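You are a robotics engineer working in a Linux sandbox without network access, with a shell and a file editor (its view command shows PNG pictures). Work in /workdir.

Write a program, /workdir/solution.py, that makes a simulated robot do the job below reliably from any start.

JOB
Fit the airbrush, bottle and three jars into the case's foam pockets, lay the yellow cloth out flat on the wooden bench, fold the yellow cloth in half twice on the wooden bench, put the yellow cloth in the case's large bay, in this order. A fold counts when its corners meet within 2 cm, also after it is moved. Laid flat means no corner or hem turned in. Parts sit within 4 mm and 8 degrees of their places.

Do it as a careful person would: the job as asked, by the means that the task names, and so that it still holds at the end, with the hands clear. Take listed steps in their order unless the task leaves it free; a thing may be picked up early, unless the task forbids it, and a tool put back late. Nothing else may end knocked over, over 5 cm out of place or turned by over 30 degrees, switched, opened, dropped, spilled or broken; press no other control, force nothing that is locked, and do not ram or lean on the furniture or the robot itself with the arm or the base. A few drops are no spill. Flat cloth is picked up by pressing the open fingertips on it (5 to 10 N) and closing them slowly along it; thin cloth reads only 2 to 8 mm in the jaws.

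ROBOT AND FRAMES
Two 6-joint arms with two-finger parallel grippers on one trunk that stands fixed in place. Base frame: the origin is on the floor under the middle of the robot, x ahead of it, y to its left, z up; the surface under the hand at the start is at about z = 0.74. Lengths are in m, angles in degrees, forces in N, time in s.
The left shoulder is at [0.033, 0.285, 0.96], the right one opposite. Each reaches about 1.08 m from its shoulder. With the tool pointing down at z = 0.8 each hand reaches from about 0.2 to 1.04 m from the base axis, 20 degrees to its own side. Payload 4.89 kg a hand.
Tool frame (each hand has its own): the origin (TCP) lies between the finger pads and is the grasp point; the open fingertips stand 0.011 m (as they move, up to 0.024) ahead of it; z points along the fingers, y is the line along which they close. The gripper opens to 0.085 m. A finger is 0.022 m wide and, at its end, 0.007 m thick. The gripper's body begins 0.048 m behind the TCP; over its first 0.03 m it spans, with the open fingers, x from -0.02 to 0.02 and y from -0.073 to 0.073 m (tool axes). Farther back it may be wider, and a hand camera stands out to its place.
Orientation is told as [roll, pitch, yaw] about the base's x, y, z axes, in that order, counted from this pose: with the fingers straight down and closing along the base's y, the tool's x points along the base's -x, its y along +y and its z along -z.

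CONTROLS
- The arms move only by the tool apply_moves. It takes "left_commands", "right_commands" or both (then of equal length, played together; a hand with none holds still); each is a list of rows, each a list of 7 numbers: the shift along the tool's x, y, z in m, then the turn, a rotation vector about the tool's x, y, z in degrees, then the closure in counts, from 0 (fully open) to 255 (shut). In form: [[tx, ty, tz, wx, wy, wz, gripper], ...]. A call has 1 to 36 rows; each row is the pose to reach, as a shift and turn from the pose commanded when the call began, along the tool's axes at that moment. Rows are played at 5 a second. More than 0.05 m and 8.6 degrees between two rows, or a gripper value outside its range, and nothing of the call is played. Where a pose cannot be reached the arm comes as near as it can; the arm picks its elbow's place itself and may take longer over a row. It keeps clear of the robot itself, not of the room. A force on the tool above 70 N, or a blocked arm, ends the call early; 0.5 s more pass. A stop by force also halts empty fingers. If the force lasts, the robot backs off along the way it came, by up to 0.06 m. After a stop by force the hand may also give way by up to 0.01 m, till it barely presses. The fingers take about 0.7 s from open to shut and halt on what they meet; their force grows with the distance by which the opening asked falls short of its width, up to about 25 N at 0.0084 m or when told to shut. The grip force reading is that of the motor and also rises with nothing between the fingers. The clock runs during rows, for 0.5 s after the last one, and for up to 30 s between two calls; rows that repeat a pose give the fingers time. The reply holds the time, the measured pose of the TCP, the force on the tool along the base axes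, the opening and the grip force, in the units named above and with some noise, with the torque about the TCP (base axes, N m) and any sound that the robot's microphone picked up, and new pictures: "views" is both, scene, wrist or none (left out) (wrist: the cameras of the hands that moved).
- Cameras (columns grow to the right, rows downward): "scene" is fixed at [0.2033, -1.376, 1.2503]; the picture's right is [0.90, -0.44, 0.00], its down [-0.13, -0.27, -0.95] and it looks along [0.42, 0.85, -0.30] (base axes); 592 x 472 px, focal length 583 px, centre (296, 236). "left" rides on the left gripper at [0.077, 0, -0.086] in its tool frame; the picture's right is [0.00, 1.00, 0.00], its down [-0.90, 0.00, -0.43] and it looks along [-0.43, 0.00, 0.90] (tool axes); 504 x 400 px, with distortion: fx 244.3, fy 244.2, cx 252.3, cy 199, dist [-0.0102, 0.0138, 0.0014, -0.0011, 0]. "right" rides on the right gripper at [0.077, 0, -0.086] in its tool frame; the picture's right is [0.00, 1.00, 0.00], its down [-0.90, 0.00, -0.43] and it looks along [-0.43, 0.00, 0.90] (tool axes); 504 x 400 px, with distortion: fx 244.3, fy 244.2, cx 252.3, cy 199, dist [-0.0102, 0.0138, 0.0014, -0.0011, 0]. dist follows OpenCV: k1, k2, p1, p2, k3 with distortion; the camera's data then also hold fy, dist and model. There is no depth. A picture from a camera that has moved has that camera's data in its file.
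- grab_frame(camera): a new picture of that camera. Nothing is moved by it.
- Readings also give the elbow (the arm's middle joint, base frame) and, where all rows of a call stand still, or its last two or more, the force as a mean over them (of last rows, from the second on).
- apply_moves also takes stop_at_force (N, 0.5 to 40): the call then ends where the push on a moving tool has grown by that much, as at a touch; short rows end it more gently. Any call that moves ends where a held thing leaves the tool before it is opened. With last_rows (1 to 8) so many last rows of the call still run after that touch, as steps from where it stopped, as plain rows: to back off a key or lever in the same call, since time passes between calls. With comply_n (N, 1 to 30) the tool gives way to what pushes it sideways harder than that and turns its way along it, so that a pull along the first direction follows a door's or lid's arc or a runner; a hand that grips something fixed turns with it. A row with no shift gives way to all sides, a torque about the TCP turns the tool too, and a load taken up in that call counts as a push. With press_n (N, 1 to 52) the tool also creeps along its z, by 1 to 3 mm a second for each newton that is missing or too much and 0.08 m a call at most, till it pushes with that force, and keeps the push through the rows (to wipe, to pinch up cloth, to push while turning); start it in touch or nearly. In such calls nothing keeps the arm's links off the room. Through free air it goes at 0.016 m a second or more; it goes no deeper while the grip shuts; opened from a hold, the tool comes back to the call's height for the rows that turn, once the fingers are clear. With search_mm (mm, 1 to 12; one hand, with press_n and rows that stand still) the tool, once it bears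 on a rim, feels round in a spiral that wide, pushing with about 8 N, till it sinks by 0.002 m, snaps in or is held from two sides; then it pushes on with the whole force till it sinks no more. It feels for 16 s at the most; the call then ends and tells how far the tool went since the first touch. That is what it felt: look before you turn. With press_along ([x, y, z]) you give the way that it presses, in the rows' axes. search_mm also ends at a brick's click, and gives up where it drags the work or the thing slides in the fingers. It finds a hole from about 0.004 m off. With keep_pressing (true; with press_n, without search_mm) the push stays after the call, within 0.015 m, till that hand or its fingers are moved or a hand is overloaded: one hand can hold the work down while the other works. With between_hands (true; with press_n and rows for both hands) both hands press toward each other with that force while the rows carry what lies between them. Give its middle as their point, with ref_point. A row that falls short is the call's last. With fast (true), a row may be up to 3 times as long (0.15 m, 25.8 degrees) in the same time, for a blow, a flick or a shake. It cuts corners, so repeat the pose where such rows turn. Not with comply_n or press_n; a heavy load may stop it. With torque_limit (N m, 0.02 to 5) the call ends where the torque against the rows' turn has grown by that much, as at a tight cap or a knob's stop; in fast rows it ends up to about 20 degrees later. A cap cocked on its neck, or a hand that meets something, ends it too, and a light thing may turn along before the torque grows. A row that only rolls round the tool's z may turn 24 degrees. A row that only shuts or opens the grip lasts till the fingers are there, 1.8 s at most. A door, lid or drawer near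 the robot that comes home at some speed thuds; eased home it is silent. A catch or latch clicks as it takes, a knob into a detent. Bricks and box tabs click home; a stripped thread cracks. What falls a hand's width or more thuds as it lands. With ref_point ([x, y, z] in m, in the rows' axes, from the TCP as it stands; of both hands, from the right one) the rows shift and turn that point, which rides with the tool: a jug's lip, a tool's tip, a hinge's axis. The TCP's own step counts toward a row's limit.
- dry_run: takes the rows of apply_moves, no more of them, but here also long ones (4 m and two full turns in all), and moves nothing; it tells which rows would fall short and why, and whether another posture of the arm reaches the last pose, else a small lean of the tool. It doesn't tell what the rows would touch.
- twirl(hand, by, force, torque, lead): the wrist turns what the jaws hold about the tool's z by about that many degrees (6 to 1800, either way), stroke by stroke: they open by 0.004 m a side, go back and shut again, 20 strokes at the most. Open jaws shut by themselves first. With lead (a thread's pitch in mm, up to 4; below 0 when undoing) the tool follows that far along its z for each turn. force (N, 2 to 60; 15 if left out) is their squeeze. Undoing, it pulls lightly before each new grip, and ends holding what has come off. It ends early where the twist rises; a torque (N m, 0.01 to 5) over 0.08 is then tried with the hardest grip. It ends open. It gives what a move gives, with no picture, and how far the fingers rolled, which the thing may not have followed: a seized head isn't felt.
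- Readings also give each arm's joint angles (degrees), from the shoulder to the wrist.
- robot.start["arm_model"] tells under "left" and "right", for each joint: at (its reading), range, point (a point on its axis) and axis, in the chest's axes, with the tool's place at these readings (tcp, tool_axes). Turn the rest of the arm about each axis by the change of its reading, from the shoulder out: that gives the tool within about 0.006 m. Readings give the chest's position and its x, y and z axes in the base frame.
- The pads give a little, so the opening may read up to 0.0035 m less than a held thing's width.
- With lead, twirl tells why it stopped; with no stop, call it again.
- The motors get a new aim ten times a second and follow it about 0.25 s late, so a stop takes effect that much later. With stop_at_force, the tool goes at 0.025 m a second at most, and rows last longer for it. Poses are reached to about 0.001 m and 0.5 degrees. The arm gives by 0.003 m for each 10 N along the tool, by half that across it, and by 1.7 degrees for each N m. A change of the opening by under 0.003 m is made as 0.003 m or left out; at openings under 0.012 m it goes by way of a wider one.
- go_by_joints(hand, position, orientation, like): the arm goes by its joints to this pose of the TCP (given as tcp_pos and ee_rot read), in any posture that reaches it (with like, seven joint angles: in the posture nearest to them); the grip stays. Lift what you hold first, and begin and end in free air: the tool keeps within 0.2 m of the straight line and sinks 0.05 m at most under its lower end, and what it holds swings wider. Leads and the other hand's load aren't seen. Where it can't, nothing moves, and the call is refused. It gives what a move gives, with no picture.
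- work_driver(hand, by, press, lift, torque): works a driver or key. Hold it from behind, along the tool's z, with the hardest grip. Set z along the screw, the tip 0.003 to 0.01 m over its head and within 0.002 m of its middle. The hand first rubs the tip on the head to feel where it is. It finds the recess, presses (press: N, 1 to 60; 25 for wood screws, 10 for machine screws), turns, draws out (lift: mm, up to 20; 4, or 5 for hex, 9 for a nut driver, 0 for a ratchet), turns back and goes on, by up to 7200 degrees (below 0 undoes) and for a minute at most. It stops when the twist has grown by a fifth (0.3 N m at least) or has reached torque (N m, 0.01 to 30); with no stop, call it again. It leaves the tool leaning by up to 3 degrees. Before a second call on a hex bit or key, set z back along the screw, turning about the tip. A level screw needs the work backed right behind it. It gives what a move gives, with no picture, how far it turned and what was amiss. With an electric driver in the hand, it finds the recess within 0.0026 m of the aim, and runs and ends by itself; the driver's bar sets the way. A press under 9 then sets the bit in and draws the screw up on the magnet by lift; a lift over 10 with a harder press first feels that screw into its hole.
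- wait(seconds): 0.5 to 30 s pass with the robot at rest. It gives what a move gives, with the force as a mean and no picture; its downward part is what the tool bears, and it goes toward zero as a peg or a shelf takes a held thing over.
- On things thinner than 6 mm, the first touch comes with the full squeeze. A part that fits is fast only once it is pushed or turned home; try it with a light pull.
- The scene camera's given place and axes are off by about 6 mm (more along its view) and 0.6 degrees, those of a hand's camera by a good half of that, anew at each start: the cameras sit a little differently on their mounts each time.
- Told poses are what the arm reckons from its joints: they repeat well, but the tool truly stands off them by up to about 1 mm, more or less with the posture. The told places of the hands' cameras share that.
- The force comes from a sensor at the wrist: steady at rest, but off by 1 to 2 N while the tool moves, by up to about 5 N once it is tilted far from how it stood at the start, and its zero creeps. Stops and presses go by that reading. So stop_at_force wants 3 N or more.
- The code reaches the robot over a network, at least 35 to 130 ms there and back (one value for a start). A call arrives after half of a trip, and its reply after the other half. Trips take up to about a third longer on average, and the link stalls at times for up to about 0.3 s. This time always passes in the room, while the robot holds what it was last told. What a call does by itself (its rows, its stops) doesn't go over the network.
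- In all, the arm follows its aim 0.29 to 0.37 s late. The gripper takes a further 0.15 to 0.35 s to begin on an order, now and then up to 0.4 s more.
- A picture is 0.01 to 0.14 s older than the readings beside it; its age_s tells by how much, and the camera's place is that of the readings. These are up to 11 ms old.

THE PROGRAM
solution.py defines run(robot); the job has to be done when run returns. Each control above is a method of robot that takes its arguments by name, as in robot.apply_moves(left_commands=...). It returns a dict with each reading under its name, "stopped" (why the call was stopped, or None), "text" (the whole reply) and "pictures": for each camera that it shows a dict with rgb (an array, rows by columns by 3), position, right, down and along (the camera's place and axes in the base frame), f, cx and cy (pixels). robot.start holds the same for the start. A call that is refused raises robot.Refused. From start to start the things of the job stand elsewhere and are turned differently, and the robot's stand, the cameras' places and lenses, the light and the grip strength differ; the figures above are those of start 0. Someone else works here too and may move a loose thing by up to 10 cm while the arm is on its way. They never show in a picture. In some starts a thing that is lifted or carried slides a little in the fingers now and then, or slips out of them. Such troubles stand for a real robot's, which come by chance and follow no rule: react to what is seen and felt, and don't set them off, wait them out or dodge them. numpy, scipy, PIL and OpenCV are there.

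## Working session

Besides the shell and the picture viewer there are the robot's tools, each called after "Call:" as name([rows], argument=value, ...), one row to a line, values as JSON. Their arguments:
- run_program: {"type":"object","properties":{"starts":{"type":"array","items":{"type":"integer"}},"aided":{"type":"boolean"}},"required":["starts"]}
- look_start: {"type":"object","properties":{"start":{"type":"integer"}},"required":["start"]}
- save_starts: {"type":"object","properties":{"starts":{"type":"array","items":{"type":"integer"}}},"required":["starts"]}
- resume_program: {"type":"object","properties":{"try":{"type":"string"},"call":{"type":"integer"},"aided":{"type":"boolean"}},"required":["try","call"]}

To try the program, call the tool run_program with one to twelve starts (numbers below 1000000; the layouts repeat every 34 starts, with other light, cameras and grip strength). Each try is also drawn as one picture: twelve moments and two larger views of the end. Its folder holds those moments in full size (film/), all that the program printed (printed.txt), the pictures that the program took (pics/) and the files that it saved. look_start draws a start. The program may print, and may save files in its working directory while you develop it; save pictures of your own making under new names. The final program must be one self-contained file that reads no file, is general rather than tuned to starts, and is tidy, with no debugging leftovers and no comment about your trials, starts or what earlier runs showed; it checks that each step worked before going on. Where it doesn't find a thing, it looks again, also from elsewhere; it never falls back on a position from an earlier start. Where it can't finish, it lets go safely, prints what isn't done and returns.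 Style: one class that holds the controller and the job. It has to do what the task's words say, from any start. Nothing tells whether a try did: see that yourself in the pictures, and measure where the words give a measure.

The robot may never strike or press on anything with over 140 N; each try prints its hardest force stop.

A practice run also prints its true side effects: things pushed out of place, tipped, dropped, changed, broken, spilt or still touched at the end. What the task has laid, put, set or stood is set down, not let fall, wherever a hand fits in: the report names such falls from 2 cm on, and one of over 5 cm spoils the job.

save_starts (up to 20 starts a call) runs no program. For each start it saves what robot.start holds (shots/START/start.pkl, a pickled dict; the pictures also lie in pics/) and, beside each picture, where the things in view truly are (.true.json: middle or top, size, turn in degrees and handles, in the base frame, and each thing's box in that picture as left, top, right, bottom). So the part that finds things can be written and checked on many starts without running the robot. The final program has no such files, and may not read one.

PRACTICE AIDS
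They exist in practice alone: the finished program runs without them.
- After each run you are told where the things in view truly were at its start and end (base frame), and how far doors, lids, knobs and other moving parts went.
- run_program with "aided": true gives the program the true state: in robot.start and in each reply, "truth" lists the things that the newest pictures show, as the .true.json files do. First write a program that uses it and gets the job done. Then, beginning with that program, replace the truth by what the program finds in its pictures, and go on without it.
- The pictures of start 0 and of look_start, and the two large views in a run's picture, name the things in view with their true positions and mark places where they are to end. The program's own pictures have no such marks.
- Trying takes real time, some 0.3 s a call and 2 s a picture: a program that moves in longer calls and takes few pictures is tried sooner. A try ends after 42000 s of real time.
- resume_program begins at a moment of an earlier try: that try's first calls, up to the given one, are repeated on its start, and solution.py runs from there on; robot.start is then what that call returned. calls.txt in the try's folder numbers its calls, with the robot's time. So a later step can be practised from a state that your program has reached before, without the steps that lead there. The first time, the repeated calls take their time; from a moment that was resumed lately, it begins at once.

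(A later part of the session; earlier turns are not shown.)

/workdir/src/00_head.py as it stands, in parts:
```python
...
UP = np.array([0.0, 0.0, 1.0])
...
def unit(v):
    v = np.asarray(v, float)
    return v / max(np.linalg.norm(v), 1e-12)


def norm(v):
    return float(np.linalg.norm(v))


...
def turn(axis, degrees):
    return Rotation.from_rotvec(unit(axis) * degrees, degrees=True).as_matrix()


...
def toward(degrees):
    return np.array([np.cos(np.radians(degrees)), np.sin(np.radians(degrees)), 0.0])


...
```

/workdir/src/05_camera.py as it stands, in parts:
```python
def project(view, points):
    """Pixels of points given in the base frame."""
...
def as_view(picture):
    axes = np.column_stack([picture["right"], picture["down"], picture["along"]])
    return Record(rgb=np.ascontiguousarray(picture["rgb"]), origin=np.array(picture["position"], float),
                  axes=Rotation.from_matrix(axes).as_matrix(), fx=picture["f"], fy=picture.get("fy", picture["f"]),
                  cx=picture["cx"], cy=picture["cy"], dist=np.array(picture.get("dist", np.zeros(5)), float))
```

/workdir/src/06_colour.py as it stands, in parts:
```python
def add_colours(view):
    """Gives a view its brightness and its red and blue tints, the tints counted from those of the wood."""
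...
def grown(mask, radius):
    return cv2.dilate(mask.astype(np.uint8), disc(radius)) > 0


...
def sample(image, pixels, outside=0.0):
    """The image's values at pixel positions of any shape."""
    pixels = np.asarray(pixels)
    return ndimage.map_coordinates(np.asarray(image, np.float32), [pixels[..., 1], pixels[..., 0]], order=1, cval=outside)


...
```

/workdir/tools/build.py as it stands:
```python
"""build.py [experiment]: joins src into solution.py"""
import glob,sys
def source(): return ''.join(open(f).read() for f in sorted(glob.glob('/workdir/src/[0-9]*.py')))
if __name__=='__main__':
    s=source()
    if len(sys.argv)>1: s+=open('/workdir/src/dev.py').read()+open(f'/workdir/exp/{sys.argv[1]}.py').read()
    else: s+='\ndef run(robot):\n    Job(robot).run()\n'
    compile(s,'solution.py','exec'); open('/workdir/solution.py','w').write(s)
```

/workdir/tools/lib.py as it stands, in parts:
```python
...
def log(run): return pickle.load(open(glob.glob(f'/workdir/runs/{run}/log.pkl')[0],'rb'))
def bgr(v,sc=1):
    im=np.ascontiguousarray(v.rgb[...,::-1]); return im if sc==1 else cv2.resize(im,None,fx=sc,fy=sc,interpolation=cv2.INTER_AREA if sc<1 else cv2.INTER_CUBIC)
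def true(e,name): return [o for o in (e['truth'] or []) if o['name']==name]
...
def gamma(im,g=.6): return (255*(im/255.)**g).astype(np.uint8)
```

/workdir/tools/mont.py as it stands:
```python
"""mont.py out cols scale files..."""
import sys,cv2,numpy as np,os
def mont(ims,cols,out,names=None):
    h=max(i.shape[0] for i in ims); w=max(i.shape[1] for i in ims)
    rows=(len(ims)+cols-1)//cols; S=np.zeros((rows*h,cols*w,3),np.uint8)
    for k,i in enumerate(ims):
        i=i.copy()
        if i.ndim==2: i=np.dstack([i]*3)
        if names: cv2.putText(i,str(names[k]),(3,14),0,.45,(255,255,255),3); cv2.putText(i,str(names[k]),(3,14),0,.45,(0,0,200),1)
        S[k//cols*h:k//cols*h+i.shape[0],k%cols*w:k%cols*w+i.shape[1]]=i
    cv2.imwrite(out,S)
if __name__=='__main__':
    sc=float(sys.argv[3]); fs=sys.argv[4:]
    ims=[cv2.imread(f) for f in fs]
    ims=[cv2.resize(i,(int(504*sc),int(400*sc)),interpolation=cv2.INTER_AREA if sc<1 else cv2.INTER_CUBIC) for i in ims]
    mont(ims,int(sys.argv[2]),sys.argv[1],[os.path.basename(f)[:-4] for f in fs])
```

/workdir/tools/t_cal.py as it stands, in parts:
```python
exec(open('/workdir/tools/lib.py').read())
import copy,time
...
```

Call:
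run_program(starts=[0,1,2,3,4,5,6,7,8,9,10,11], aided=true)

```text
start 0: the program ran to its end; ended at 45 s after 46 calls; force stops 0; side effects: none; picture: runs/009_start0/film.png
truly, at the start (base frame, m): airbrush case middle [0.612, -0.297, 0.755], turned 159.0 degrees; airbrush middle [0.517, 0.385, 0.755], turned -85.0 degrees; mixing jar middle [0.477, 0.232, 0.756], turned -1.0 degrees; mixing jar middle [0.593, 0.311, 0.771], turned -160.0 degrees; mixing jar middle [0.604, 0.443, 0.771], turned -65.0 degrees; cleaner bottle middle [0.706, 0.234, 0.759], turned -180.0 degrees; yellow cloth middle [0.623, 0.065, 0.765], its own corners [[0.606, 0.04, 0.741], [0.685, -0.051, 0.745], [0.603, 0.175, 0.757], [0.582, 0.178, 0.741]], 20% lying open; wooden bench top [0.795, 0.045, 0.74], turned -90.0 degrees; case's large bay top [0.589, -0.358, 0.744], turned 159.0 degrees; airbrush board middle [0.583, 0.391, 0.744], turned -85.0 degrees
truly, at the end (base frame, m): airbrush case middle [0.612, -0.297, 0.755], turned 159.0 degrees; airbrush middle [0.517, 0.385, 0.755], turned -85.0 degrees; mixing jar middle [0.477, 0.232, 0.756], turned -1.0 degrees; mixing jar middle [0.593, 0.311, 0.771], turned -160.0 degrees; mixing jar middle [0.604, 0.443, 0.771], turned -65.0 degrees; cleaner bottle middle [0.706, 0.234, 0.759], turned -180.0 degrees; yellow cloth middle [0.623, 0.065, 0.765], its own corners [[0.606, 0.04, 0.741], [0.685, -0.051, 0.745], [0.603, 0.175, 0.757], [0.582, 0.178, 0.741]], 20% lying open; wooden bench top [0.795, 0.045, 0.74], turned -90.0 degrees; case's large bay top [0.589, -0.358, 0.744], turned 159.0 degrees; airbrush board middle [0.583, 0.391, 0.744], turned -85.0 degrees

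start 1: the program ran to its end; ended at 39 s after 41 calls; force stops 0; side effects: none; picture: runs/009_start1/film.png
truly, at the start (base frame, m): airbrush case middle [0.598, -0.149, 0.755], turned 5.0 degrees; airbrush middle [0.443, 0.42, 0.755], turned -79.0 degrees; mixing jar middle [0.46, 0.577, 0.756], turned 11.0 degrees; mixing jar middle [0.559, 0.584, 0.756], turned -167.0 degrees; mixing jar middle [0.579, 0.497, 0.771], turned -79.0 degrees; cleaner bottle middle [0.531, 0.353, 0.79], turned 48.0 degrees; yellow cloth middle [0.624, 0.199, 0.766], its own corners [[0.605, 0.173, 0.745], [0.681, 0.086, 0.742], [0.578, 0.276, 0.772], [0.572, 0.309, 0.741]], 20% lying open; wooden bench top [0.745, 0.095, 0.74], turned -90.0 degrees; case's large bay top [0.592, -0.084, 0.744], turned 5.0 degrees; airbrush board middle [0.507, 0.432, 0.744], turned -79.0 degrees
truly, at the end (base frame, m): airbrush case middle [0.598, -0.149, 0.755], turned 5.0 degrees; airbrush middle [0.443, 0.42, 0.755], turned -79.0 degrees; mixing jar middle [0.46, 0.577, 0.756], turned 11.0 degrees; mixing jar middle [0.559, 0.584, 0.756], turned -167.0 degrees; mixing jar middle [0.579, 0.497, 0.771], turned -79.0 degrees; cleaner bottle middle [0.531, 0.353, 0.79], turned 48.0 degrees; yellow cloth middle [0.624, 0.199, 0.766], its own corners [[0.605, 0.173, 0.745], [0.681, 0.086, 0.742], [0.578, 0.276, 0.772], [0.572, 0.309, 0.741]], 20% lying open; wooden bench top [0.745, 0.095, 0.74], turned -90.0 degrees; case's large bay top [0.592, -0.084, 0.744], turned 5.0 degrees; airbrush board middle [0.507, 0.432, 0.744], turned -79.0 degrees; hut roof middle [0.668, -0.645, 0.772], turned -90.0 degrees

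start 2: the program ran to its end; ended at 43 s after 41 calls; force stops 0; side effects: none; picture: runs/009_start2/film.png
truly, at the start (base frame, m): airbrush case middle [0.455, -0.26, 0.755], turned -176.0 degrees; airbrush middle [0.329, 0.294, 0.755], turned 11.0 degrees; mixing jar middle [0.481, 0.526, 0.756], turned -178.0 degrees; mixing jar middle [0.561, 0.483, 0.771], turned -72.0 degrees; mixing jar middle [0.614, 0.397, 0.756], turned -93.0 degrees; cleaner bottle middle [0.544, 0.228, 0.759], turned 1.0 degrees; yellow cloth middle [0.531, 0.077, 0.765], its own corners [[0.521, 0.06, 0.745], [0.605, -0.02, 0.743], [0.513, 0.168, 0.761], [0.513, 0.194, 0.741]], 20% lying open; wooden bench top [0.645, 0.045, 0.74], turned -90.0 degrees; case's large bay top [0.46, -0.325, 0.744], turned -176.0 degrees; airbrush board middle [0.445, 0.385, 0.744], turned -90.0 degrees; teal club t-shirt middle [0.747, 0.432, 0.784], its own corners (two of the hem, then the upper outer ends) [[0.653, 0.424, 0.743], [0.758, 0.452, 0.742], [0.666, 0.304, 0.752], [0.678, 0.492, 0.741]], the middle of its top edge [0.857, 0.401, 0.744], 12% lying open
truly, at the end (base frame, m): airbrush case middle [0.455, -0.26, 0.755], turned -176.0 degrees; airbrush middle [0.329, 0.294, 0.755], turned 11.0 degrees; mixing jar middle [0.561, 0.483, 0.771], turned -72.0 degrees; mixing jar middle [0.614, 0.397, 0.756], turned -93.0 degrees; cleaner bottle middle [0.544, 0.228, 0.759], turned 1.0 degrees; yellow cloth middle [0.531, 0.077, 0.765], its own corners [[0.521, 0.06, 0.745], [0.605, -0.02, 0.743], [0.513, 0.168, 0.761], [0.513, 0.194, 0.741]], 20% lying open; wooden bench top [0.645, 0.045, 0.74], turned -90.0 degrees; case's large bay top [0.46, -0.325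, 0.744], turned -176.0 degrees; airbrush board middle [0.445, 0.385, 0.744], turned -90.0 degrees; teal club t-shirt middle [0.747, 0.432, 0.784], its own corners (two of the hem, then the upper outer ends) [[0.653, 0.424, 0.743], [0.758, 0.452, 0.742], [0.666, 0.304, 0.752], [0.678, 0.492, 0.741]], the middle of its top edge [0.857, 0.401, 0.744], 12% lying open

start 3: the program ran to its end; ended at 44 s after 46 calls; force stops 0; side effects: none; picture: runs/009_start3/film.png
truly, at the start (base frame, m): airbrush case middle [0.515, -0.246, 0.755], turned -14.0 degrees; airbrush middle [0.416, 0.382, 0.755], turned -91.0 degrees; mixing jar middle [0.594, 0.42, 0.771], turned -96.0 degrees; mixing jar middle [0.533, 0.232, 0.757], turned -175.0 degrees; mixing jar middle [0.501, 0.389, 0.771], turned -13.0 degrees; cleaner bottle middle [0.67, 0.319, 0.759], turned 91.0 degrees; yellow cloth middle [0.536, 0.141, 0.77], its own corners [[0.51, 0.136, 0.741], [0.58, 0.03, 0.744], [0.541, 0.202, 0.797], [0.511, 0.259, 0.741]], 21% lying open; wooden bench top [0.695, 0.045, 0.74], turned -90.0 degrees; case's large bay top [0.53, -0.182, 0.744], turned -14.0 degrees; teal club t-shirt middle [0.797, 0.432, 0.784], its own corners (two of the hem, then the upper outer ends) [[0.703, 0.424, 0.743], [0.808, 0.452, 0.742], [0.717, 0.304, 0.751], [0.728, 0.492, 0.741]], the middle of its top edge [0.907, 0.401, 0.744], 12% lying open; airbrush board middle [0.482, 0.382, 0.744], turned -91.0 degrees
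truly, at the end (base frame, m): airbrush case middle [0.515, -0.246, 0.755], turned -14.0 degrees; airbrush middle [0.416, 0.382, 0.755], turned -91.0 degrees; mixing jar middle [0.594, 0.42, 0.771], turned -96.0 degrees; mixing jar middle [0.533, 0.232, 0.757], turned -175.0 degrees; mixing jar middle [0.501, 0.389, 0.771], turned -13.0 degrees; cleaner bottle middle [0.67, 0.319, 0.759], turned 91.0 degrees; yellow cloth middle [0.536, 0.141, 0.77], its own corners [[0.51, 0.136, 0.741], [0.58, 0.03, 0.744], [0.541, 0.202, 0.797], [0.511, 0.259, 0.741]], 21% lying open; wooden bench top [0.695, 0.045, 0.74], turned -90.0 degrees; case's large bay top [0.53, -0.182, 0.744], turned -14.0 degrees; airbrush board middle [0.482, 0.382, 0.744], turned -91.0 degrees; teal club t-shirt middle [0.797, 0.432, 0.784], its own corners (two of the hem, then the upper outer ends) [[0.703, 0.424, 0.743], [0.808, 0.452, 0.742], [0.717, 0.304, 0.751], [0.728, 0.492, 0.741]], the middle of its top edge [0.907, 0.401, 0.744], 12% lying open; hut roof middle [0.618, -0.695, 0.772], turned -90.0 degrees

start 4: the program ran to its end; ended at 41 s after 41 calls; force stops 0; side effects: none; picture: runs/009_start4/film.png
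truly, at the start (base frame, m): airbrush case middle [0.549, -0.249, 0.755], turned -4.0 degrees; airbrush middle [0.479, 0.435, 0.755], turned -90.0 degrees; mixing jar middle [0.59, 0.586, 0.756], turned 174.0 degrees; mixing jar middle [0.523, 0.291, 0.756], turned 178.0 degrees; mixing jar middle [0.554, 0.493, 0.771], turned 97.0 degrees; cleaner bottle middle [0.717, 0.281, 0.759], turned -136.0 degrees; yellow cloth middle [0.605, 0.13, 0.768], its own corners [[0.584, 0.122, 0.745], [0.64, 0.034, 0.741], [0.594, 0.212, 0.773], [0.559, 0.239, 0.741]], 19% lying open; wooden bench top [0.745, 0.095, 0.74], turned -90.0 degrees; case's large bay top [0.554, -0.183, 0.744], turned -4.0 degrees; airbrush board middle [0.545, 0.435, 0.744], turned -90.0 degrees; teal club t-shirt middle [0.847, 0.482, 0.784], its own corners (two of the hem, then the upper outer ends) [[0.753, 0.474, 0.743], [0.858, 0.502, 0.742], [0.766, 0.354, 0.752], [0.778, 0.542, 0.741]], the middle of its top edge [0.957, 0.451, 0.744], 12% lying open
truly, at the end (base frame, m): airbrush case middle [0.549, -0.249, 0.755], turned -4.0 degrees; airbrush middle [0.479, 0.435, 0.755], turned -90.0 degrees; mixing jar middle [0.59, 0.586, 0.756], turned 174.0 degrees; mixing jar middle [0.523, 0.291, 0.756], turned 178.0 degrees; mixing jar middle [0.554, 0.493, 0.771], turned 97.0 degrees; cleaner bottle middle [0.717, 0.281, 0.759], turned -136.0 degrees; yellow cloth middle [0.605, 0.13, 0.768], its own corners [[0.584, 0.122, 0.745], [0.64, 0.034, 0.741], [0.594, 0.212, 0.773], [0.559, 0.239, 0.741]], 19% lying open; wooden bench top [0.745, 0.095, 0.74], turned -90.0 degrees; case's large bay top [0.554, -0.183, 0.744], turned -4.0 degrees; airbrush board middle [0.545, 0.435, 0.744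], turned -90.0 degrees; hut roof middle [0.668, -0.645, 0.772], turned -90.0 degrees; end wall middle [0.74, -0.645, 0.776], turned -90.0 degrees; hut parts board middle [0.77, -0.645, 0.75], turned -90.0 degrees; door wall middle [0.792, -0.645, 0.776], turned -90.0 degrees

start 5: the program ran to its end; ended at 43 s after 46 calls; force stops 0; side effects: none; picture: runs/009_start5/film.png
truly, at the start (base frame, m): airbrush case middle [0.651, -0.158, 0.755], turned -155.0 degrees; airbrush middle [0.623, 0.487, 0.755], turned -106.0 degrees; mixing jar middle [0.73, 0.52, 0.771], turned -71.0 degrees; mixing jar middle [0.778, 0.377, 0.771], turned -39.0 degrees; mixing jar middle [0.779, 0.495, 0.771], turned -106.0 degrees; cleaner bottle middle [0.681, 0.399, 0.79], turned 8.0 degrees; yellow cloth middle [0.69, 0.136, 0.768], its own corners [[0.652, 0.119, 0.744], [0.746, 0.044, 0.741], [0.685, 0.218, 0.761], [0.664, 0.264, 0.741]], 20% lying open; wooden bench top [0.845, 0.145, 0.74], turned -90.0 degrees; case's large bay top [0.679, -0.218, 0.744], turned -155.0 degrees; airbrush board middle [0.686, 0.469, 0.744], turned -106.0 degrees
truly, at the end (base frame, m): airbrush case middle [0.651, -0.158, 0.755], turned -155.0 degrees; airbrush middle [0.623, 0.487, 0.755], turned -106.0 degrees; mixing jar middle [0.73, 0.52, 0.771], turned -71.0 degrees; mixing jar middle [0.778, 0.377, 0.771], turned -39.0 degrees; mixing jar middle [0.779, 0.495, 0.771], turned -106.0 degrees; cleaner bottle middle [0.681, 0.399, 0.79], turned 8.0 degrees; yellow cloth middle [0.69, 0.136, 0.768], its own corners [[0.652, 0.119, 0.744], [0.746, 0.044, 0.741], [0.685, 0.218, 0.761], [0.664, 0.264, 0.741]], 20% lying open; wooden bench top [0.845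, 0.145, 0.74], turned -90.0 degrees; case's large bay top [0.679, -0.218, 0.744], turned -155.0 degrees; airbrush board middle [0.686, 0.469, 0.744], turned -106.0 degrees

start 6: the program ran to its end; ended at 43 s after 46 calls; force stops 0; side effects: none; picture: runs/009_start6/film.png
truly, at the start (base frame, m): airbrush case middle [0.675, -0.267, 0.755], turned 177.0 degrees; airbrush middle [0.533, 0.445, 0.755], turned -92.0 degrees; mixing jar middle [0.62, 0.537, 0.771], turned 6.0 degrees; mixing jar middle [0.624, 0.294, 0.757], turned 167.0 degrees; mixing jar middle [0.722, 0.291, 0.756], turned -171.0 degrees; cleaner bottle middle [0.615, 0.419, 0.79], turned -169.0 degrees; yellow cloth middle [0.636, 0.163, 0.766], its own corners [[0.624, 0.143, 0.745], [0.706, 0.057, 0.746], [0.611, 0.211, 0.787], [0.609, 0.29, 0.741]], 21% lying open; wooden bench top [0.845, 0.095, 0.74], turned -90.0 degrees; case's large bay top [0.671, -0.333, 0.744], turned 177.0 degrees; airbrush board middle [0.599, 0.443, 0.744], turned -92.0 degrees; teal club t-shirt middle [0.947, 0.482, 0.784], its own corners (two of the hem, then the upper outer ends) [[0.853, 0.474, 0.743], [0.958, 0.501, 0.742], [0.866, 0.354, 0.752], [0.878, 0.542, 0.741]], the middle of its top edge [1.057, 0.451, 0.744], 12% lying open
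truly, at the end (base frame, m): airbrush case middle [0.675, -0.267, 0.755], turned 177.0 degrees; airbrush middle [0.533, 0.445, 0.755], turned -92.0 degrees; mixing jar middle [0.62, 0.537, 0.771], turned 6.0 degrees; mixing jar middle [0.624, 0.294, 0.757], turned 167.0 degrees; mixing jar middle [0.722, 0.291, 0.756], turned -171.0 degrees; cleaner bottle middle [0.615, 0.419, 0.79], turned -169.0 degrees; yellow cloth middle [0.636, 0.163, 0.766], its own corners [[0.624, 0.143, 0.745], [0.706, 0.057, 0.746], [0.611, 0.211, 0.787], [0.609, 0.29, 0.741]], 21% lying open; wooden bench top [0.845, 0.095, 0.74], turned -90.0 degrees; case's large bay top [0.671, -0.333, 0.744], turned 177.0 degrees; airbrush board middle [0.599, 0.443, 0.744], turned -92.0 degrees

start 7: the program ran to its end; ended at 46 s after 46 calls; force stops 0; side effects: none; picture: runs/009_start7/film.png
truly, at the start (base frame, m): airbrush case middle [0.685, -0.194, 0.755], turned 175.0 degrees; airbrush middle [0.579, 0.435, 0.755], turned -90.0 degrees; mixing jar middle [0.686, 0.524, 0.771], turned -161.0 degrees; mixing jar middle [0.524, 0.287, 0.756], turned 0.0 degrees; mixing jar middle [0.659, 0.375, 0.771], turned -23.0 degrees; cleaner bottle middle [0.834, 0.342, 0.76], turned 84.0 degrees; yellow cloth middle [0.641, 0.171, 0.768], its own corners [[0.631, 0.152, 0.741], [0.712, 0.068, 0.746], [0.605, 0.219, 0.756], [0.607, 0.294, 0.741]], 19% lying open; wooden bench top [0.845, 0.095, 0.74], turned -90.0 degrees; case's large bay top [0.679, -0.26, 0.744], turned 175.0 degrees; airbrush board middle [0.645, 0.435, 0.744], turned -90.0 degrees; teal club t-shirt middle [0.947, 0.482, 0.784], its own corners (two of the hem, then the upper outer ends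) [[0.853, 0.474, 0.743], [0.958, 0.501, 0.742], [0.866, 0.352, 0.749], [0.878, 0.542, 0.741]], the middle of its top edge [1.057, 0.451, 0.744], 12% lying open
truly, at the end (base frame, m): airbrush case middle [0.685, -0.194, 0.755], turned 175.0 degrees; airbrush middle [0.579, 0.435, 0.755], turned -90.0 degrees; mixing jar middle [0.686, 0.524, 0.771], turned -161.0 degrees; mixing jar middle [0.524, 0.287, 0.756], turned 0.0 degrees; mixing jar middle [0.659, 0.375, 0.771], turned -23.0 degrees; cleaner bottle middle [0.834, 0.342, 0.76], turned 84.0 degrees; yellow cloth middle [0.641, 0.171, 0.768], its own corners [[0.631, 0.152, 0.741], [0.712, 0.068, 0.746], [0.605, 0.219, 0.756], [0.607, 0.294, 0.741]], 19% lying open; wooden bench top [0.845, 0.095, 0.74], turned -90.0 degrees; case's large bay top [0.679, -0.26, 0.744], turned 175.0 degrees; airbrush board middle [0.645, 0.435, 0.744], turned -90.0 degrees

start 8: the program ran to its end; ended at 40 s after 41 calls; force stops 0; side effects: none; picture: runs/009_start8/film.png
truly, at the start (base frame, m): airbrush case middle [0.465, -0.162, 0.755], turned 11.0 degrees; airbrush middle [0.329, 0.317, 0.753], turned -41.0 degrees; mixing jar middle [0.533, 0.529, 0.756], turned 179.0 degrees; mixing jar middle [0.442, 0.455, 0.771], turned -5.0 degrees; mixing jar middle [0.541, 0.237, 0.756], turned -176.0 degrees; cleaner bottle middle [0.56, 0.375, 0.79], turned 152.0 degrees; yellow cloth middle [0.478, 0.113, 0.765], its own corners [[0.434, 0.112, 0.741], [0.518, 0.043, 0.753], [0.49, 0.21, 0.772], [0.464, 0.224, 0.741]], 17% lying open; wooden bench top [0.645, 0.045, 0.74], turned -90.0 degrees; case's large bay top [0.453, -0.097, 0.744], turned 11.0 degrees; airbrush board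 middle [0.452, 0.379, 0.744], turned -87.0 degrees; teal club t-shirt middle [0.747, 0.432, 0.784], its own corners (two of the hem, then the upper outer ends) [[0.653, 0.424, 0.743], [0.758, 0.452, 0.742], [0.666, 0.304, 0.752], [0.678, 0.492, 0.741]], the middle of its top edge [0.857, 0.401, 0.744], 12% lying open
truly, at the end (base frame, m): airbrush case middle [0.465, -0.162, 0.755], turned 11.0 degrees; airbrush middle [0.329, 0.317, 0.753], turned -41.0 degrees; mixing jar middle [0.533, 0.529, 0.756], turned 179.0 degrees; mixing jar middle [0.442, 0.455, 0.771], turned -5.0 degrees; mixing jar middle [0.541, 0.237, 0.756], turned -176.0 degrees; cleaner bottle middle [0.56, 0.375, 0.79], turned 152.0 degrees; yellow cloth middle [0.478, 0.113, 0.765], its own corners [[0.434, 0.112, 0.741], [0.518, 0.043, 0.753], [0.49, 0.21, 0.772], [0.464, 0.224, 0.741]], 17% lying open; wooden bench top [0.645, 0.045, 0.74], turned -90.0 degrees; case's large bay top [0.453, -0.097, 0.744], turned 11.0 degrees; airbrush board middle [0.452, 0.379, 0.744], turned -87.0 degrees; teal club t-shirt middle [0.747, 0.432, 0.784], its own corners (two of the hem, then the upper outer ends) [[0.653, 0.424, 0.743], [0.758, 0.452, 0.742], [0.666, 0.304, 0.752], [0.678, 0.492, 0.741]], the middle of its top edge [0.857, 0.401, 0.744], 12% lying open

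start 9: the program ran to its end; ended at 38 s after 41 calls; force stops 0; side effects: none; picture: runs/009_start9/film.png
truly, at the start (base frame, m): airbrush case middle [0.574, -0.137, 0.755], turned -1.0 degrees; airbrush middle [0.381, 0.43, 0.755], turned -87.0 degrees; mixing jar middle [0.507, 0.469, 0.771], turned -154.0 degrees; mixing jar middle [0.457, 0.39, 0.771], turned -71.0 degrees; mixing jar middle [0.521, 0.581, 0.756], turned 1.0 degrees; cleaner bottle middle [0.472, 0.259, 0.759], turned 6.0 degrees; yellow cloth middle [0.611, 0.127, 0.768], its own corners [[0.58, 0.138, 0.741], [0.65, 0.06, 0.744], [0.701, 0.159, 0.741], [0.593, 0.254, 0.741]], 19% lying open; wooden bench top [0.695, 0.095, 0.74], turned -90.0 degrees; case's large bay top [0.575, -0.071, 0.744], turned -1.0 degrees; airbrush board middle [0.446, 0.434, 0.744], turned -87.0 degrees; teal club t-shirt middle [0.797, 0.482, 0.784], its own corners (two of the hem, then the upper outer ends) [[0.703, 0.474, 0.743], [0.808, 0.502, 0.742], [0.716, 0.354, 0.752], [0.728, 0.542, 0.741]], the middle of its top edge [0.907, 0.451, 0.744], 12% lying open
truly, at the end (base frame, m): airbrush case middle [0.574, -0.137, 0.755], turned -1.0 degrees; airbrush middle [0.381, 0.43, 0.755], turned -87.0 degrees; mixing jar middle [0.507, 0.469, 0.771], turned -154.0 degrees; mixing jar middle [0.457, 0.39, 0.771], turned -71.0 degrees; cleaner bottle middle [0.472, 0.259, 0.759], turned 6.0 degrees; yellow cloth middle [0.611, 0.127, 0.768], its own corners [[0.58, 0.138, 0.741], [0.65, 0.06, 0.744], [0.701, 0.159, 0.741], [0.593, 0.254, 0.741]], 19% lying open; wooden bench top [0.695, 0.095, 0.74], turned -90.0 degrees; case's large bay top [0.575, -0.071, 0.744],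 turned -1.0 degrees; airbrush board middle [0.446, 0.434, 0.744], turned -87.0 degrees; teal club t-shirt middle [0.797, 0.482, 0.784], its own corners (two of the hem, then the upper outer ends) [[0.703, 0.474, 0.743], [0.808, 0.502, 0.742], [0.716, 0.354, 0.752], [0.728, 0.542, 0.741]], the middle of its top edge [0.907, 0.451, 0.744], 12% lying open

start 10: the program ran to its end; ended at 41 s after 41 calls; force stops 0; side effects: none; picture: runs/009_start10/film.png
truly, at the start (base frame, m): airbrush case middle [0.676, -0.232, 0.755], turned 168.0 degrees; airbrush middle [0.527, 0.421, 0.755], turned -91.0 degrees; mixing jar middle [0.759, 0.381, 0.756], turned 86.0 degrees; mixing jar middle [0.6, 0.34, 0.771], turned -140.0 degrees; mixing jar middle [0.676, 0.566, 0.756], turned 3.0 degrees; cleaner bottle middle [0.653, 0.44, 0.79], turned 174.0 degrees; yellow cloth middle [0.758, 0.124, 0.766], its own corners [[0.728, 0.135, 0.741], [0.798, 0.035, 0.745], [0.764, 0.217, 0.77], [0.727, 0.242, 0.741]], 17% lying open; wooden bench top [0.845, 0.095, 0.74], turned -90.0 degrees; case's large bay top [0.662, -0.297, 0.744], turned 168.0 degrees; airbrush board middle [0.592, 0.42, 0.744], turned -91.0 degrees
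truly, at the end (base frame, m): airbrush case middle [0.676, -0.232, 0.755], turned 168.0 degrees; airbrush middle [0.527, 0.421, 0.755], turned -91.0 degrees; mixing jar middle [0.759, 0.381, 0.756], turned 86.0 degrees; mixing jar middle [0.6, 0.34, 0.771], turned -140.0 degrees; mixing jar middle [0.676, 0.566, 0.756], turned 3.0 degrees; cleaner bottle middle [0.653, 0.44, 0.79], turned 174.0 degrees; yellow cloth middle [0.758, 0.124, 0.766], its own corners [[0.728, 0.135, 0.741], [0.798, 0.035, 0.745], [0.764, 0.217, 0.77], [0.727, 0.242, 0.741]], 17% lying open; wooden bench top [0.845, 0.095, 0.74], turned -90.0 degrees; case's large bay top [0.662, -0.297, 0.744], turned 168.0 degrees; airbrush board middle [0.592, 0.42, 0.744], turned -91.0 degrees

start 11: the program ran to its end; ended at 49 s after 46 calls; force stops 0; side effects: none; picture: runs/009_start11/film.png
truly, at the start (base frame, m): airbrush case middle [0.512, -0.269, 0.755], turned -165.0 degrees; airbrush middle [0.39, 0.326, 0.755], turned -82.0 degrees; mixing jar middle [0.624, 0.419, 0.763], turned 165.0 degrees; mixing jar middle [0.629, 0.246, 0.763], turned -12.0 degrees; mixing jar middle [0.511, 0.201, 0.756], turned -174.0 degrees; cleaner bottle middle [0.468, 0.376, 0.79], turned 56.0 degrees; yellow cloth middle [0.594, 0.015, 0.772], its own corners [[0.567, 0.0, 0.741], [0.622, -0.09, 0.743], [0.603, 0.087, 0.777], [0.585, 0.135, 0.741]], 20% lying open; wooden bench top [0.695, -0.005, 0.74], turned -90.0 degrees; case's large bay top [0.529, -0.333, 0.744], turned -165.0 degrees; airbrush board middle [0.455, 0.336, 0.744], turned -82.0 degrees; teal club t-shirt middle [0.797, 0.382, 0.784], its own corners (two of the hem, then the upper outer ends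) [[0.703, 0.374, 0.743], [0.808, 0.402, 0.742], [0.716, 0.254, 0.752], [0.728, 0.442, 0.741]], the middle of its top edge [0.907, 0.351, 0.744], 12% lying open
truly, at the end (base frame, m): airbrush case middle [0.512, -0.269, 0.755], turned -165.0 degrees; airbrush middle [0.39, 0.326, 0.755], turned -82.0 degrees; mixing jar middle [0.624, 0.419, 0.763], turned 165.0 degrees; mixing jar middle [0.629, 0.246, 0.763], turned -12.0 degrees; mixing jar middle [0.511, 0.201, 0.756], turned -174.0 degrees; cleaner bottle middle [0.468, 0.376, 0.79], turned 56.0 degrees; yellow cloth middle [0.594, 0.015, 0.772], its own corners [[0.567, 0.0, 0.741], [0.622, -0.09, 0.743], [0.603, 0.087, 0.777], [0.585, 0.135, 0.741]], 20% lying open; wooden bench top [0.695, -0.005, 0.74], turned -90.0 degrees; case's large bay top [0.529, -0.333, 0.744], turned -165.0 degrees; airbrush board middle [0.455, 0.336, 0.744], turned -82.0 degrees; teal club t-shirt middle [0.797, 0.382, 0.784], its own corners (two of the hem, then the upper outer ends) [[0.703, 0.374, 0.743], [0.808, 0.402, 0.742], [0.716, 0.254, 0.752], [0.728, 0.442, 0.741]], the middle of its top edge [0.907, 0.351, 0.744], 12% lying open
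```

```bash
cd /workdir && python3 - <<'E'
exec(open('tools/lib.py').read())
L=log('009_start0'); print([(i,e['tag']) for i,e in enumerate(L)])
ims=[];names=[]
for s in (0,1,3,8):
    L=log(f'009_start{s}')
    for e in L:
        if e['tag'].startswith('over'):
            ims.append(bgr(as_view(e['pic']))[:260,96:408]); names.append(f"{s} {e['tag'][5:]}")
mont(ims,5,'v/a.png',names)
E
```

```text
[(0, 'start'), (1, 'survey'), (2, 'survey'), (3, 'survey'), (4, 'survey'), (5, 'park'), (6, 'park'), (7, 'over airbrush'), (8, 'pre airbrush'), (9, 'over mixing jar'), (10, 'pre mixing jar'), (11, 'over mixing jar'), (12, 'pre mixing jar'), (13, 'over mixing jar'), (14, 'pre mixing jar'), (15, 'over cleaner bottle'), (16, 'pre cleaner bottle'), (17, 'case'), (18, 'case'), (19, 'case'), (20, 'case'), (21, 'shut')]
```

View /workdir/v/a.png

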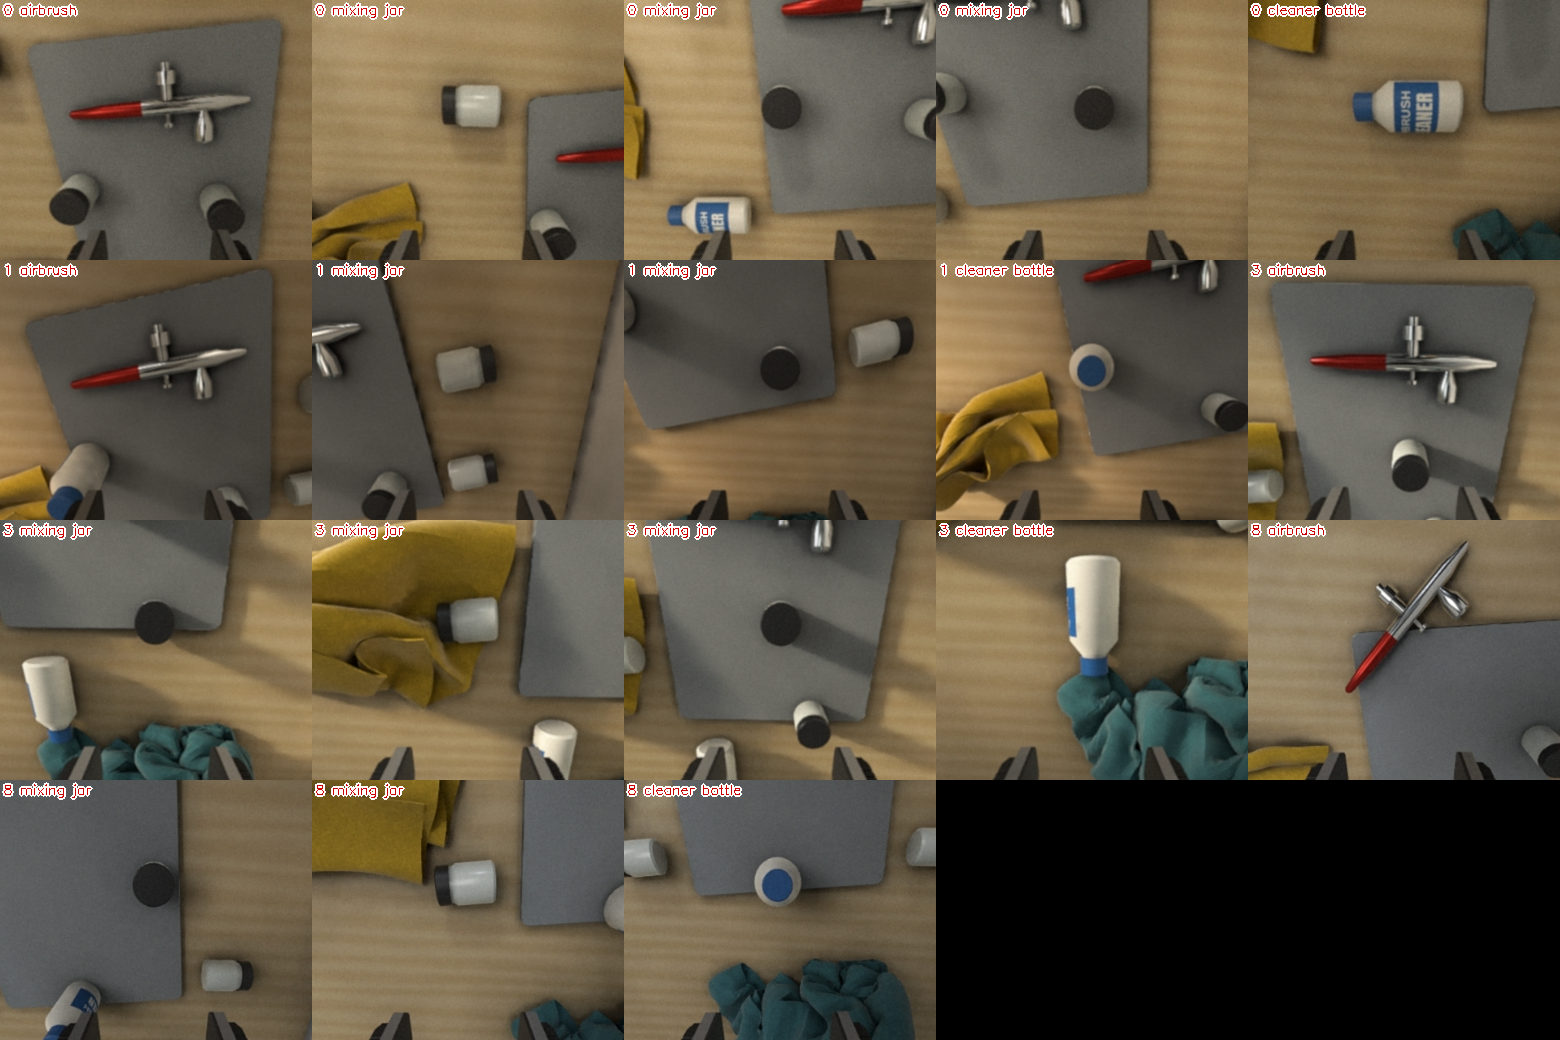

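```bash
cd /workdir && cat > src/07_edges.py <<'E'
def along_lines(lines, step):
    """Points spread along straight lines, with the lines' directions there."""
    points, ways = [], []
    for a, b in np.asarray(lines, float):
        count = max(int(norm(b - a) / step), 1)
        points.append(a + (b - a) * (np.arange(count)[:, None] + 0.5) / count)
        ways.append(np.tile(unit(b - a), (count, 1)))
    return np.vstack(points), np.vstack(ways)


def edge_normals(view, points, ways):
    """Pixels of points on edges, and the directions square to the edges, to the right of their ways in the picture."""
    pixels = project(view, points)
    run = project(view, points + 1e-4 * ways) - pixels
    return pixels, run[:, ::-1] * [-1, 1] / np.maximum(np.linalg.norm(run, axis=1, keepdims=True), 1e-9)


def edges_near(image, pixels, normals, reach, signed=True):
    """Where, within reach along each normal, the image rises most steeply, and how steeply."""
    steps = np.arange(-reach - 1.5, reach + 1.6, 0.5)
    profile = sample(image, pixels[:, None] + steps[:, None] * normals[:, None], np.nan)
    rise = profile[:, 4:] - profile[:, :-4]
    rise = np.where(np.isnan(rise).any(axis=1, keepdims=True), 0, rise if signed else np.abs(rise))
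    rows, k = np.arange(len(rise)), 1 + np.argmax(rise[:, 1:-1] * (1 - 0.3 * (steps[3:-3] / reach) ** 2), axis=1)
    before, peak, after = rise[rows, k - 1], rise[rows, k], rise[rows, k + 1]
    offset = steps[k + 2] + 0.25 * np.clip((after - before) / np.maximum(2 * peak - before - after, 1e-6), -1, 1)
    return pixels + offset[:, None] * normals, peak * ((peak >= before) & (peak >= after))


def fit_edges(model, guess, spread, reaches, faint, signed=True):
    """Fits a model to edges in pictures, starting from a guess that is good to about the spread.

    For given numbers, the model gives one (view, image, points, ways) for each picture. The result holds the numbers
    and, for each point, whether an edge was found right there."""
    guess, spread = np.asarray(guess, float), np.asarray(spread, float)
    shift = np.zeros(len(guess))
    pixels = lambda x: np.vstack([project(view, points) for view, _, points, _ in model(guess + x * spread)])
    for reach in reaches:
        found = []
        for view, image, points, ways in model(guess + shift * spread):
            here, normals = edge_normals(view, points, ways)
            found.append((normals, *edges_near(image, here, normals, reach, signed)))
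        normals, targets, strength = (np.concatenate(column) for column in zip(*found))
        here = pixels(shift)
        slopes = np.column_stack([((pixels(shift + 0.01 * e) - here) * normals).sum(axis=1) / 0.01 for e in np.eye(len(guess))])
        wanted, step = ((targets - here) * normals).sum(axis=1), np.zeros(len(guess))
        for scale in np.geomspace(reach, 0.4, 6):
            weight = np.clip(strength / faint - 1, 0, 1) / (1 + ((wanted - slopes @ step) / scale) ** 2) ** 2
            step = np.linalg.solve(slopes.T @ (slopes * weight[:, None]) + np.eye(len(guess)), slopes.T @ (weight * wanted) - shift)
        shift = shift + step
    misfit = wanted - slopes @ step
    return Record(numbers=guess + shift * spread, hits=(strength > faint) & (np.abs(misfit) < 0.8), misfit=misfit)


def remounted(view, error):
    """The view, with its camera shifted and turned by an error in its own axes."""
    return Record(**{**vars(view), "origin": view.origin + view.axes @ error[:3],
                     "axes": view.axes @ Rotation.from_rotvec(error[3:]).as_matrix()})


E
cat > tools/t_case.py <<'E'
exec(open('/workdir/tools/lib.py').read())
names='hx hy rim foam floorR floorA x1 x2 x3 x4 yR rj rb bx0 bx1 by0 by1 cx0 cx1 cy tx0 tx1 ty rx0 rx1 ry1 ry0 vx0 vx1 vy'.split()
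g0=np.array([120,172,30,26,10,16,-83,-29,24,83,-68,16.5,19.5,-77.8,71.8,-137.4,-121.4,-49.4,-30.2,-97,-16.2,-5,-111.4,5,32,-104,-154,-19.8,-1,-162])/1e3
def edges(g,eye,eye0):
    G=Record(**dict(zip(names,g))); P=[];W=[]
    def lines(poly,n,top,low,inward):
        for a,b,k in zip(poly,np.roll(poly,-1,0),n):
            t=np.linspace(.2,.8,k) if k>1 else np.array([.5])[:k]; w=unit([*(b-a),0]); p=a+(b-a)*t[:,None]
            right=np.cross(w,UP); see=(eye0[:2]-a)@right[:2]>0
            P.append(np.c_[p,np.full(k,low if see else top)]); W.append(np.tile(w,(k,1)))
    lines(np.array([[-G.hx,-G.hy],[G.hx,-G.hy],[G.hx,G.hy],[-G.hx,G.hy]]),[20]*4,G.rim,0,0)
    poly=np.array([[G.bx0,G.by0],[G.bx0,G.by1],[G.cx0,G.by1],[G.cx0,G.cy],[G.cx1,G.cy],[G.cx1,G.by1],[G.tx0,G.by1],[G.tx0,G.ty],[G.tx1,G.ty],[G.tx1,G.by1],[G.rx0,G.by1],[G.rx0,G.ry1],[G.rx1,G.ry1],[G.rx1,G.by1],[G.bx1,G.by1],[G.bx1,G.by0],[G.rx1,G.by0],[G.rx1,G.ry0],[G.rx0,G.ry0],[G.rx0,G.by0],[G.vx1,G.by0],[G.vx1,G.vy],[G.vx0,G.vy],[G.vx0,G.by0]])
    lines(poly,[3,5,4,4,4,1,1,1,1,1,3,5,3,7,3,7,3,5,3,0,4,4,4,9],G.foam,G.floorA,1)
    A=np.array([toward(a) for a in range(0,360,15)])
    for x,r,x0 in zip((G.x1,G.x2,G.x3,G.x4),(G.rj,)*3+(G.rb,),g0[6:10]):
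        see=(-A@(eye0-[x0,-.068,0]))+r>0; p=np.array([x,G.yR,0])+r*A; p[:,2]=np.where(see,G.floorR,G.foam); P.append(p); W.append(np.cross(A,UP))
    return np.vstack(P),np.vstack(W)
D=[]
for s in range(12):
    L=log(f'009_start{s}'); E=[e for e in L if e['tag'] in('case',)]; V=[add_colours(as_view(e['pic'])) for e in E]
    o=true(E[0],'airbrush case')[0]
    for v in V:
        v.warm=cv2.GaussianBlur(v.rgb[...,0].astype(np.float32)-v.rgb[...,2],(0,0),.6); v.warm[232:][grown((v.light<.6)&(v.blue<.4)&(v.red<.2),3)[232:]]=np.nan
    D.append(Record(V=V,x=np.r_[o['centre'][:2],o['yaw'],np.zeros(6)],x0=np.r_[o['centre'][:2],o['yaw'],np.zeros(6)]))
def model(d,x,g):
    R=turn(UP,x[2]); c=np.array([x[0],x[1],.74]); out=[]
    for v in d.V:
        eye0=turn(UP,d.x0[2]).T@(v.origin-[d.x0[0],d.x0[1],.74]); P,W=edges(g,None,eye0)
        out.append((remounted(v,x[3:]),v.warm,c+P@R.T,W@R.T))
    return out
g=g0.copy()
for it in range(5):
    for d in D:
        f=fit_edges(lambda x:model(d,x,g),d.x,[.003,.003,1,.003,.003,.003,.005,.005,.005],(7,4,2,2) if it==0 else (2,),4); d.x=f.numbers; d.hit=f.hits.mean()
    if it<4:
        n=len(g); f=fit_edges(lambda y:sum([model(d,d.x+np.r_[0,0,0,0,0,y[n+k],0,0,0],y[:n]) for k,d in enumerate(D)],[]),np.r_[g,np.zeros(12)],np.full(n+12,.002),(4,2) if it==0 else (2,),4); g=f.numbers[:n]
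        print(dict(zip(names,np.round(g*1e3,1).tolist())),f.hits.mean(),np.median(np.abs(f.misfit[f.hits])))
for d in D: print(np.round((d.x-d.x0)*[1e3,1e3,1,1e3,1e3,1e3,57.3,57.3,57.3],2),round(d.hit,2),len(d.V))
pickle.dump((g,[d.x for d in D]),open('v/case.pkl','wb'))
ims=[]
for v,i,P,W in model(D[0],D[0].x,g)[:2]:
    im=gamma(bgr(v,2))
    for p in (project(v,P)+.5)*2-.5: cv2.circle(im,tuple(np.round(np.clip(p,-9,2000)).astype(int).tolist()),1,(0,255,0),-1)
    ims.append(im[:480,150:860])
mont(ims,2,'v/a.png')
E
time python3 tools/t_case.py
```

```text
{'hx': 119.0, 'hy': 170.4, 'rim': 31.1, 'foam': 25.3, 'floorR': 15.0, 'floorA': 14.9, 'x1': -83.8, 'x2': -29.3, 'x3': 25.2, 'x4': 83.4, 'yR': -67.3, 'rj': 16.0, 'rb': 19.0, 'bx0': -77.8, 'bx1': 72.1, 'by0': -137.8, 'by1': -121.4, 'cx0': -49.5, 'cx1': -30.3, 'cy': -96.7, 'tx0': -16.3, 'tx1': -4.9, 'ty': -111.8, 'rx0': 5.0, 'rx1': 32.2, 'ry1': -104.3, 'ry0': -154.8, 'vx0': -20.3, 'vx1': -0.9, 'vy': -162.7} 0.5419061302681992 0.1991037257195237
{'hx': 118.9, 'hy': 170.4, 'rim': 30.8, 'foam': 25.4, 'floorR': 15.1, 'floorA': 15.0, 'x1': -83.8, 'x2': -29.3, 'x3': 25.3, 'x4': 83.4, 'yR': -67.3, 'rj': 16.0, 'rb': 18.9, 'bx0': -77.8, 'bx1': 72.1, 'by0': -137.8, 'by1': -121.4, 'cx0': -49.6, 'cx1': -30.3, 'cy': -96.7, 'tx0': -16.4, 'tx1': -4.8, 'ty': -111.8, 'rx0': 5.0, 'rx1': 32.1, 'ry1': -104.3, 'ry0': -154.8, 'vx0': -20.3, 'vx1': -1.0, 'vy': -162.7} 0.5716794380587484 0.1390033388661405
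{'hx': 118.8, 'hy': 170.4, 'rim': 30.9, 'foam': 25.4, 'floorR': 15.1, 'floorA': 15.0, 'x1': -83.8, 'x2': -29.3, 'x3': 25.3, 'x4': 83.5, 'yR': -67.3, 'rj': 16.0, 'rb': 18.7, 'bx0': -77.8, 'bx1': 72.1, 'by0': -137.8, 'by1': -121.4, 'cx0': -49.6, 'cx1': -30.3, 'cy': -96.6, 'tx0': -16.4, 'tx1': -4.8, 'ty': -111.8, 'rx0': 5.0, 'rx1': 32.1, 'ry1': -104.4, 'ry0': -154.8, 'vx0': -20.4, 'vx1': -1.0, 'vy': -162.7} 0.5759099616858238 0.13119797185896787
{'hx': 118.8, 'hy': 170.5, 'rim': 30.8, 'foam': 25.3, 'floorR': 15.1, 'floorA': 15.0, 'x1': -83.8, 'x2': -29.3, 'x3': 25.4, 'x4': 83.5, 'yR': -67.2, 'rj': 16.0, 'rb': 18.6, 'bx0': -77.8, 'bx1': 72.1, 'by0': -137.8, 'by1': -121.4, 'cx0': -49.6, 'cx1': -30.3, 'cy': -96.6, 'tx0': -16.4, 'tx1': -4.9, 'ty': -111.8, 'rx0': 5.0, 'rx1': 32.1, 'ry1': -104.4, 'ry0': -154.9, 'vx0': -20.4, 'vx1': -1.0, 'vy': -162.7} 0.5790229885057471 0.1269830345014488
[ 1.24  0.35  0.39  2.06 -2.56  2.79 -0.22 -0.04 -0.07] 0.6 4
[-1.71  1.43  0.44 -0.32  2.16  2.04 -0.14  0.36  0.27] 0.55 4
[ 1.79  1.39  0.12  2.74 -0.69  2.3  -0.53  0.15  0.07] 0.61 4
[-0.17  0.12  0.1   2.78  2.09 -1.51 -0.21 -0.05  0.  ] 0.57 4
[-2.7   1.12 -0.03 -1.52 -0.64 -0.02 -0.06  0.01  0.05] 0.59 4
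[ 3.77 -0.15  0.09 -0.61 -1.97 -3.61  0.07 -0.47 -0.15] 0.58 4
[ 2.06  0.49 -0.2   0.87  0.84  4.69 -0.16 -0.03  0.01] 0.62 4
[ 3.12 -1.88 -0.25  1.74  1.38  6.97 -0.16  0.01 -0.03] 0.59 4
[-1.37  0.84 -0.44 -1.7   1.34  4.07 -0.48 -0.16 -0.05] 0.61 4
[-1.52  1.88  0.07  0.06  1.26  7.77  0.03  0.27  0.16] 0.57 4
[ 1.89 -0.49 -0.53  1.15 -3.49 -2.13 -0.22 -0.07 -0.1 ] 0.52 4
[ 1.34 -0.08 -0.48  1.51 -1.51  3.63 -0.16  0.22  0.08] 0.59 4
real	0m34.514s
user	0m34.752s
sys	0m0.488s
```

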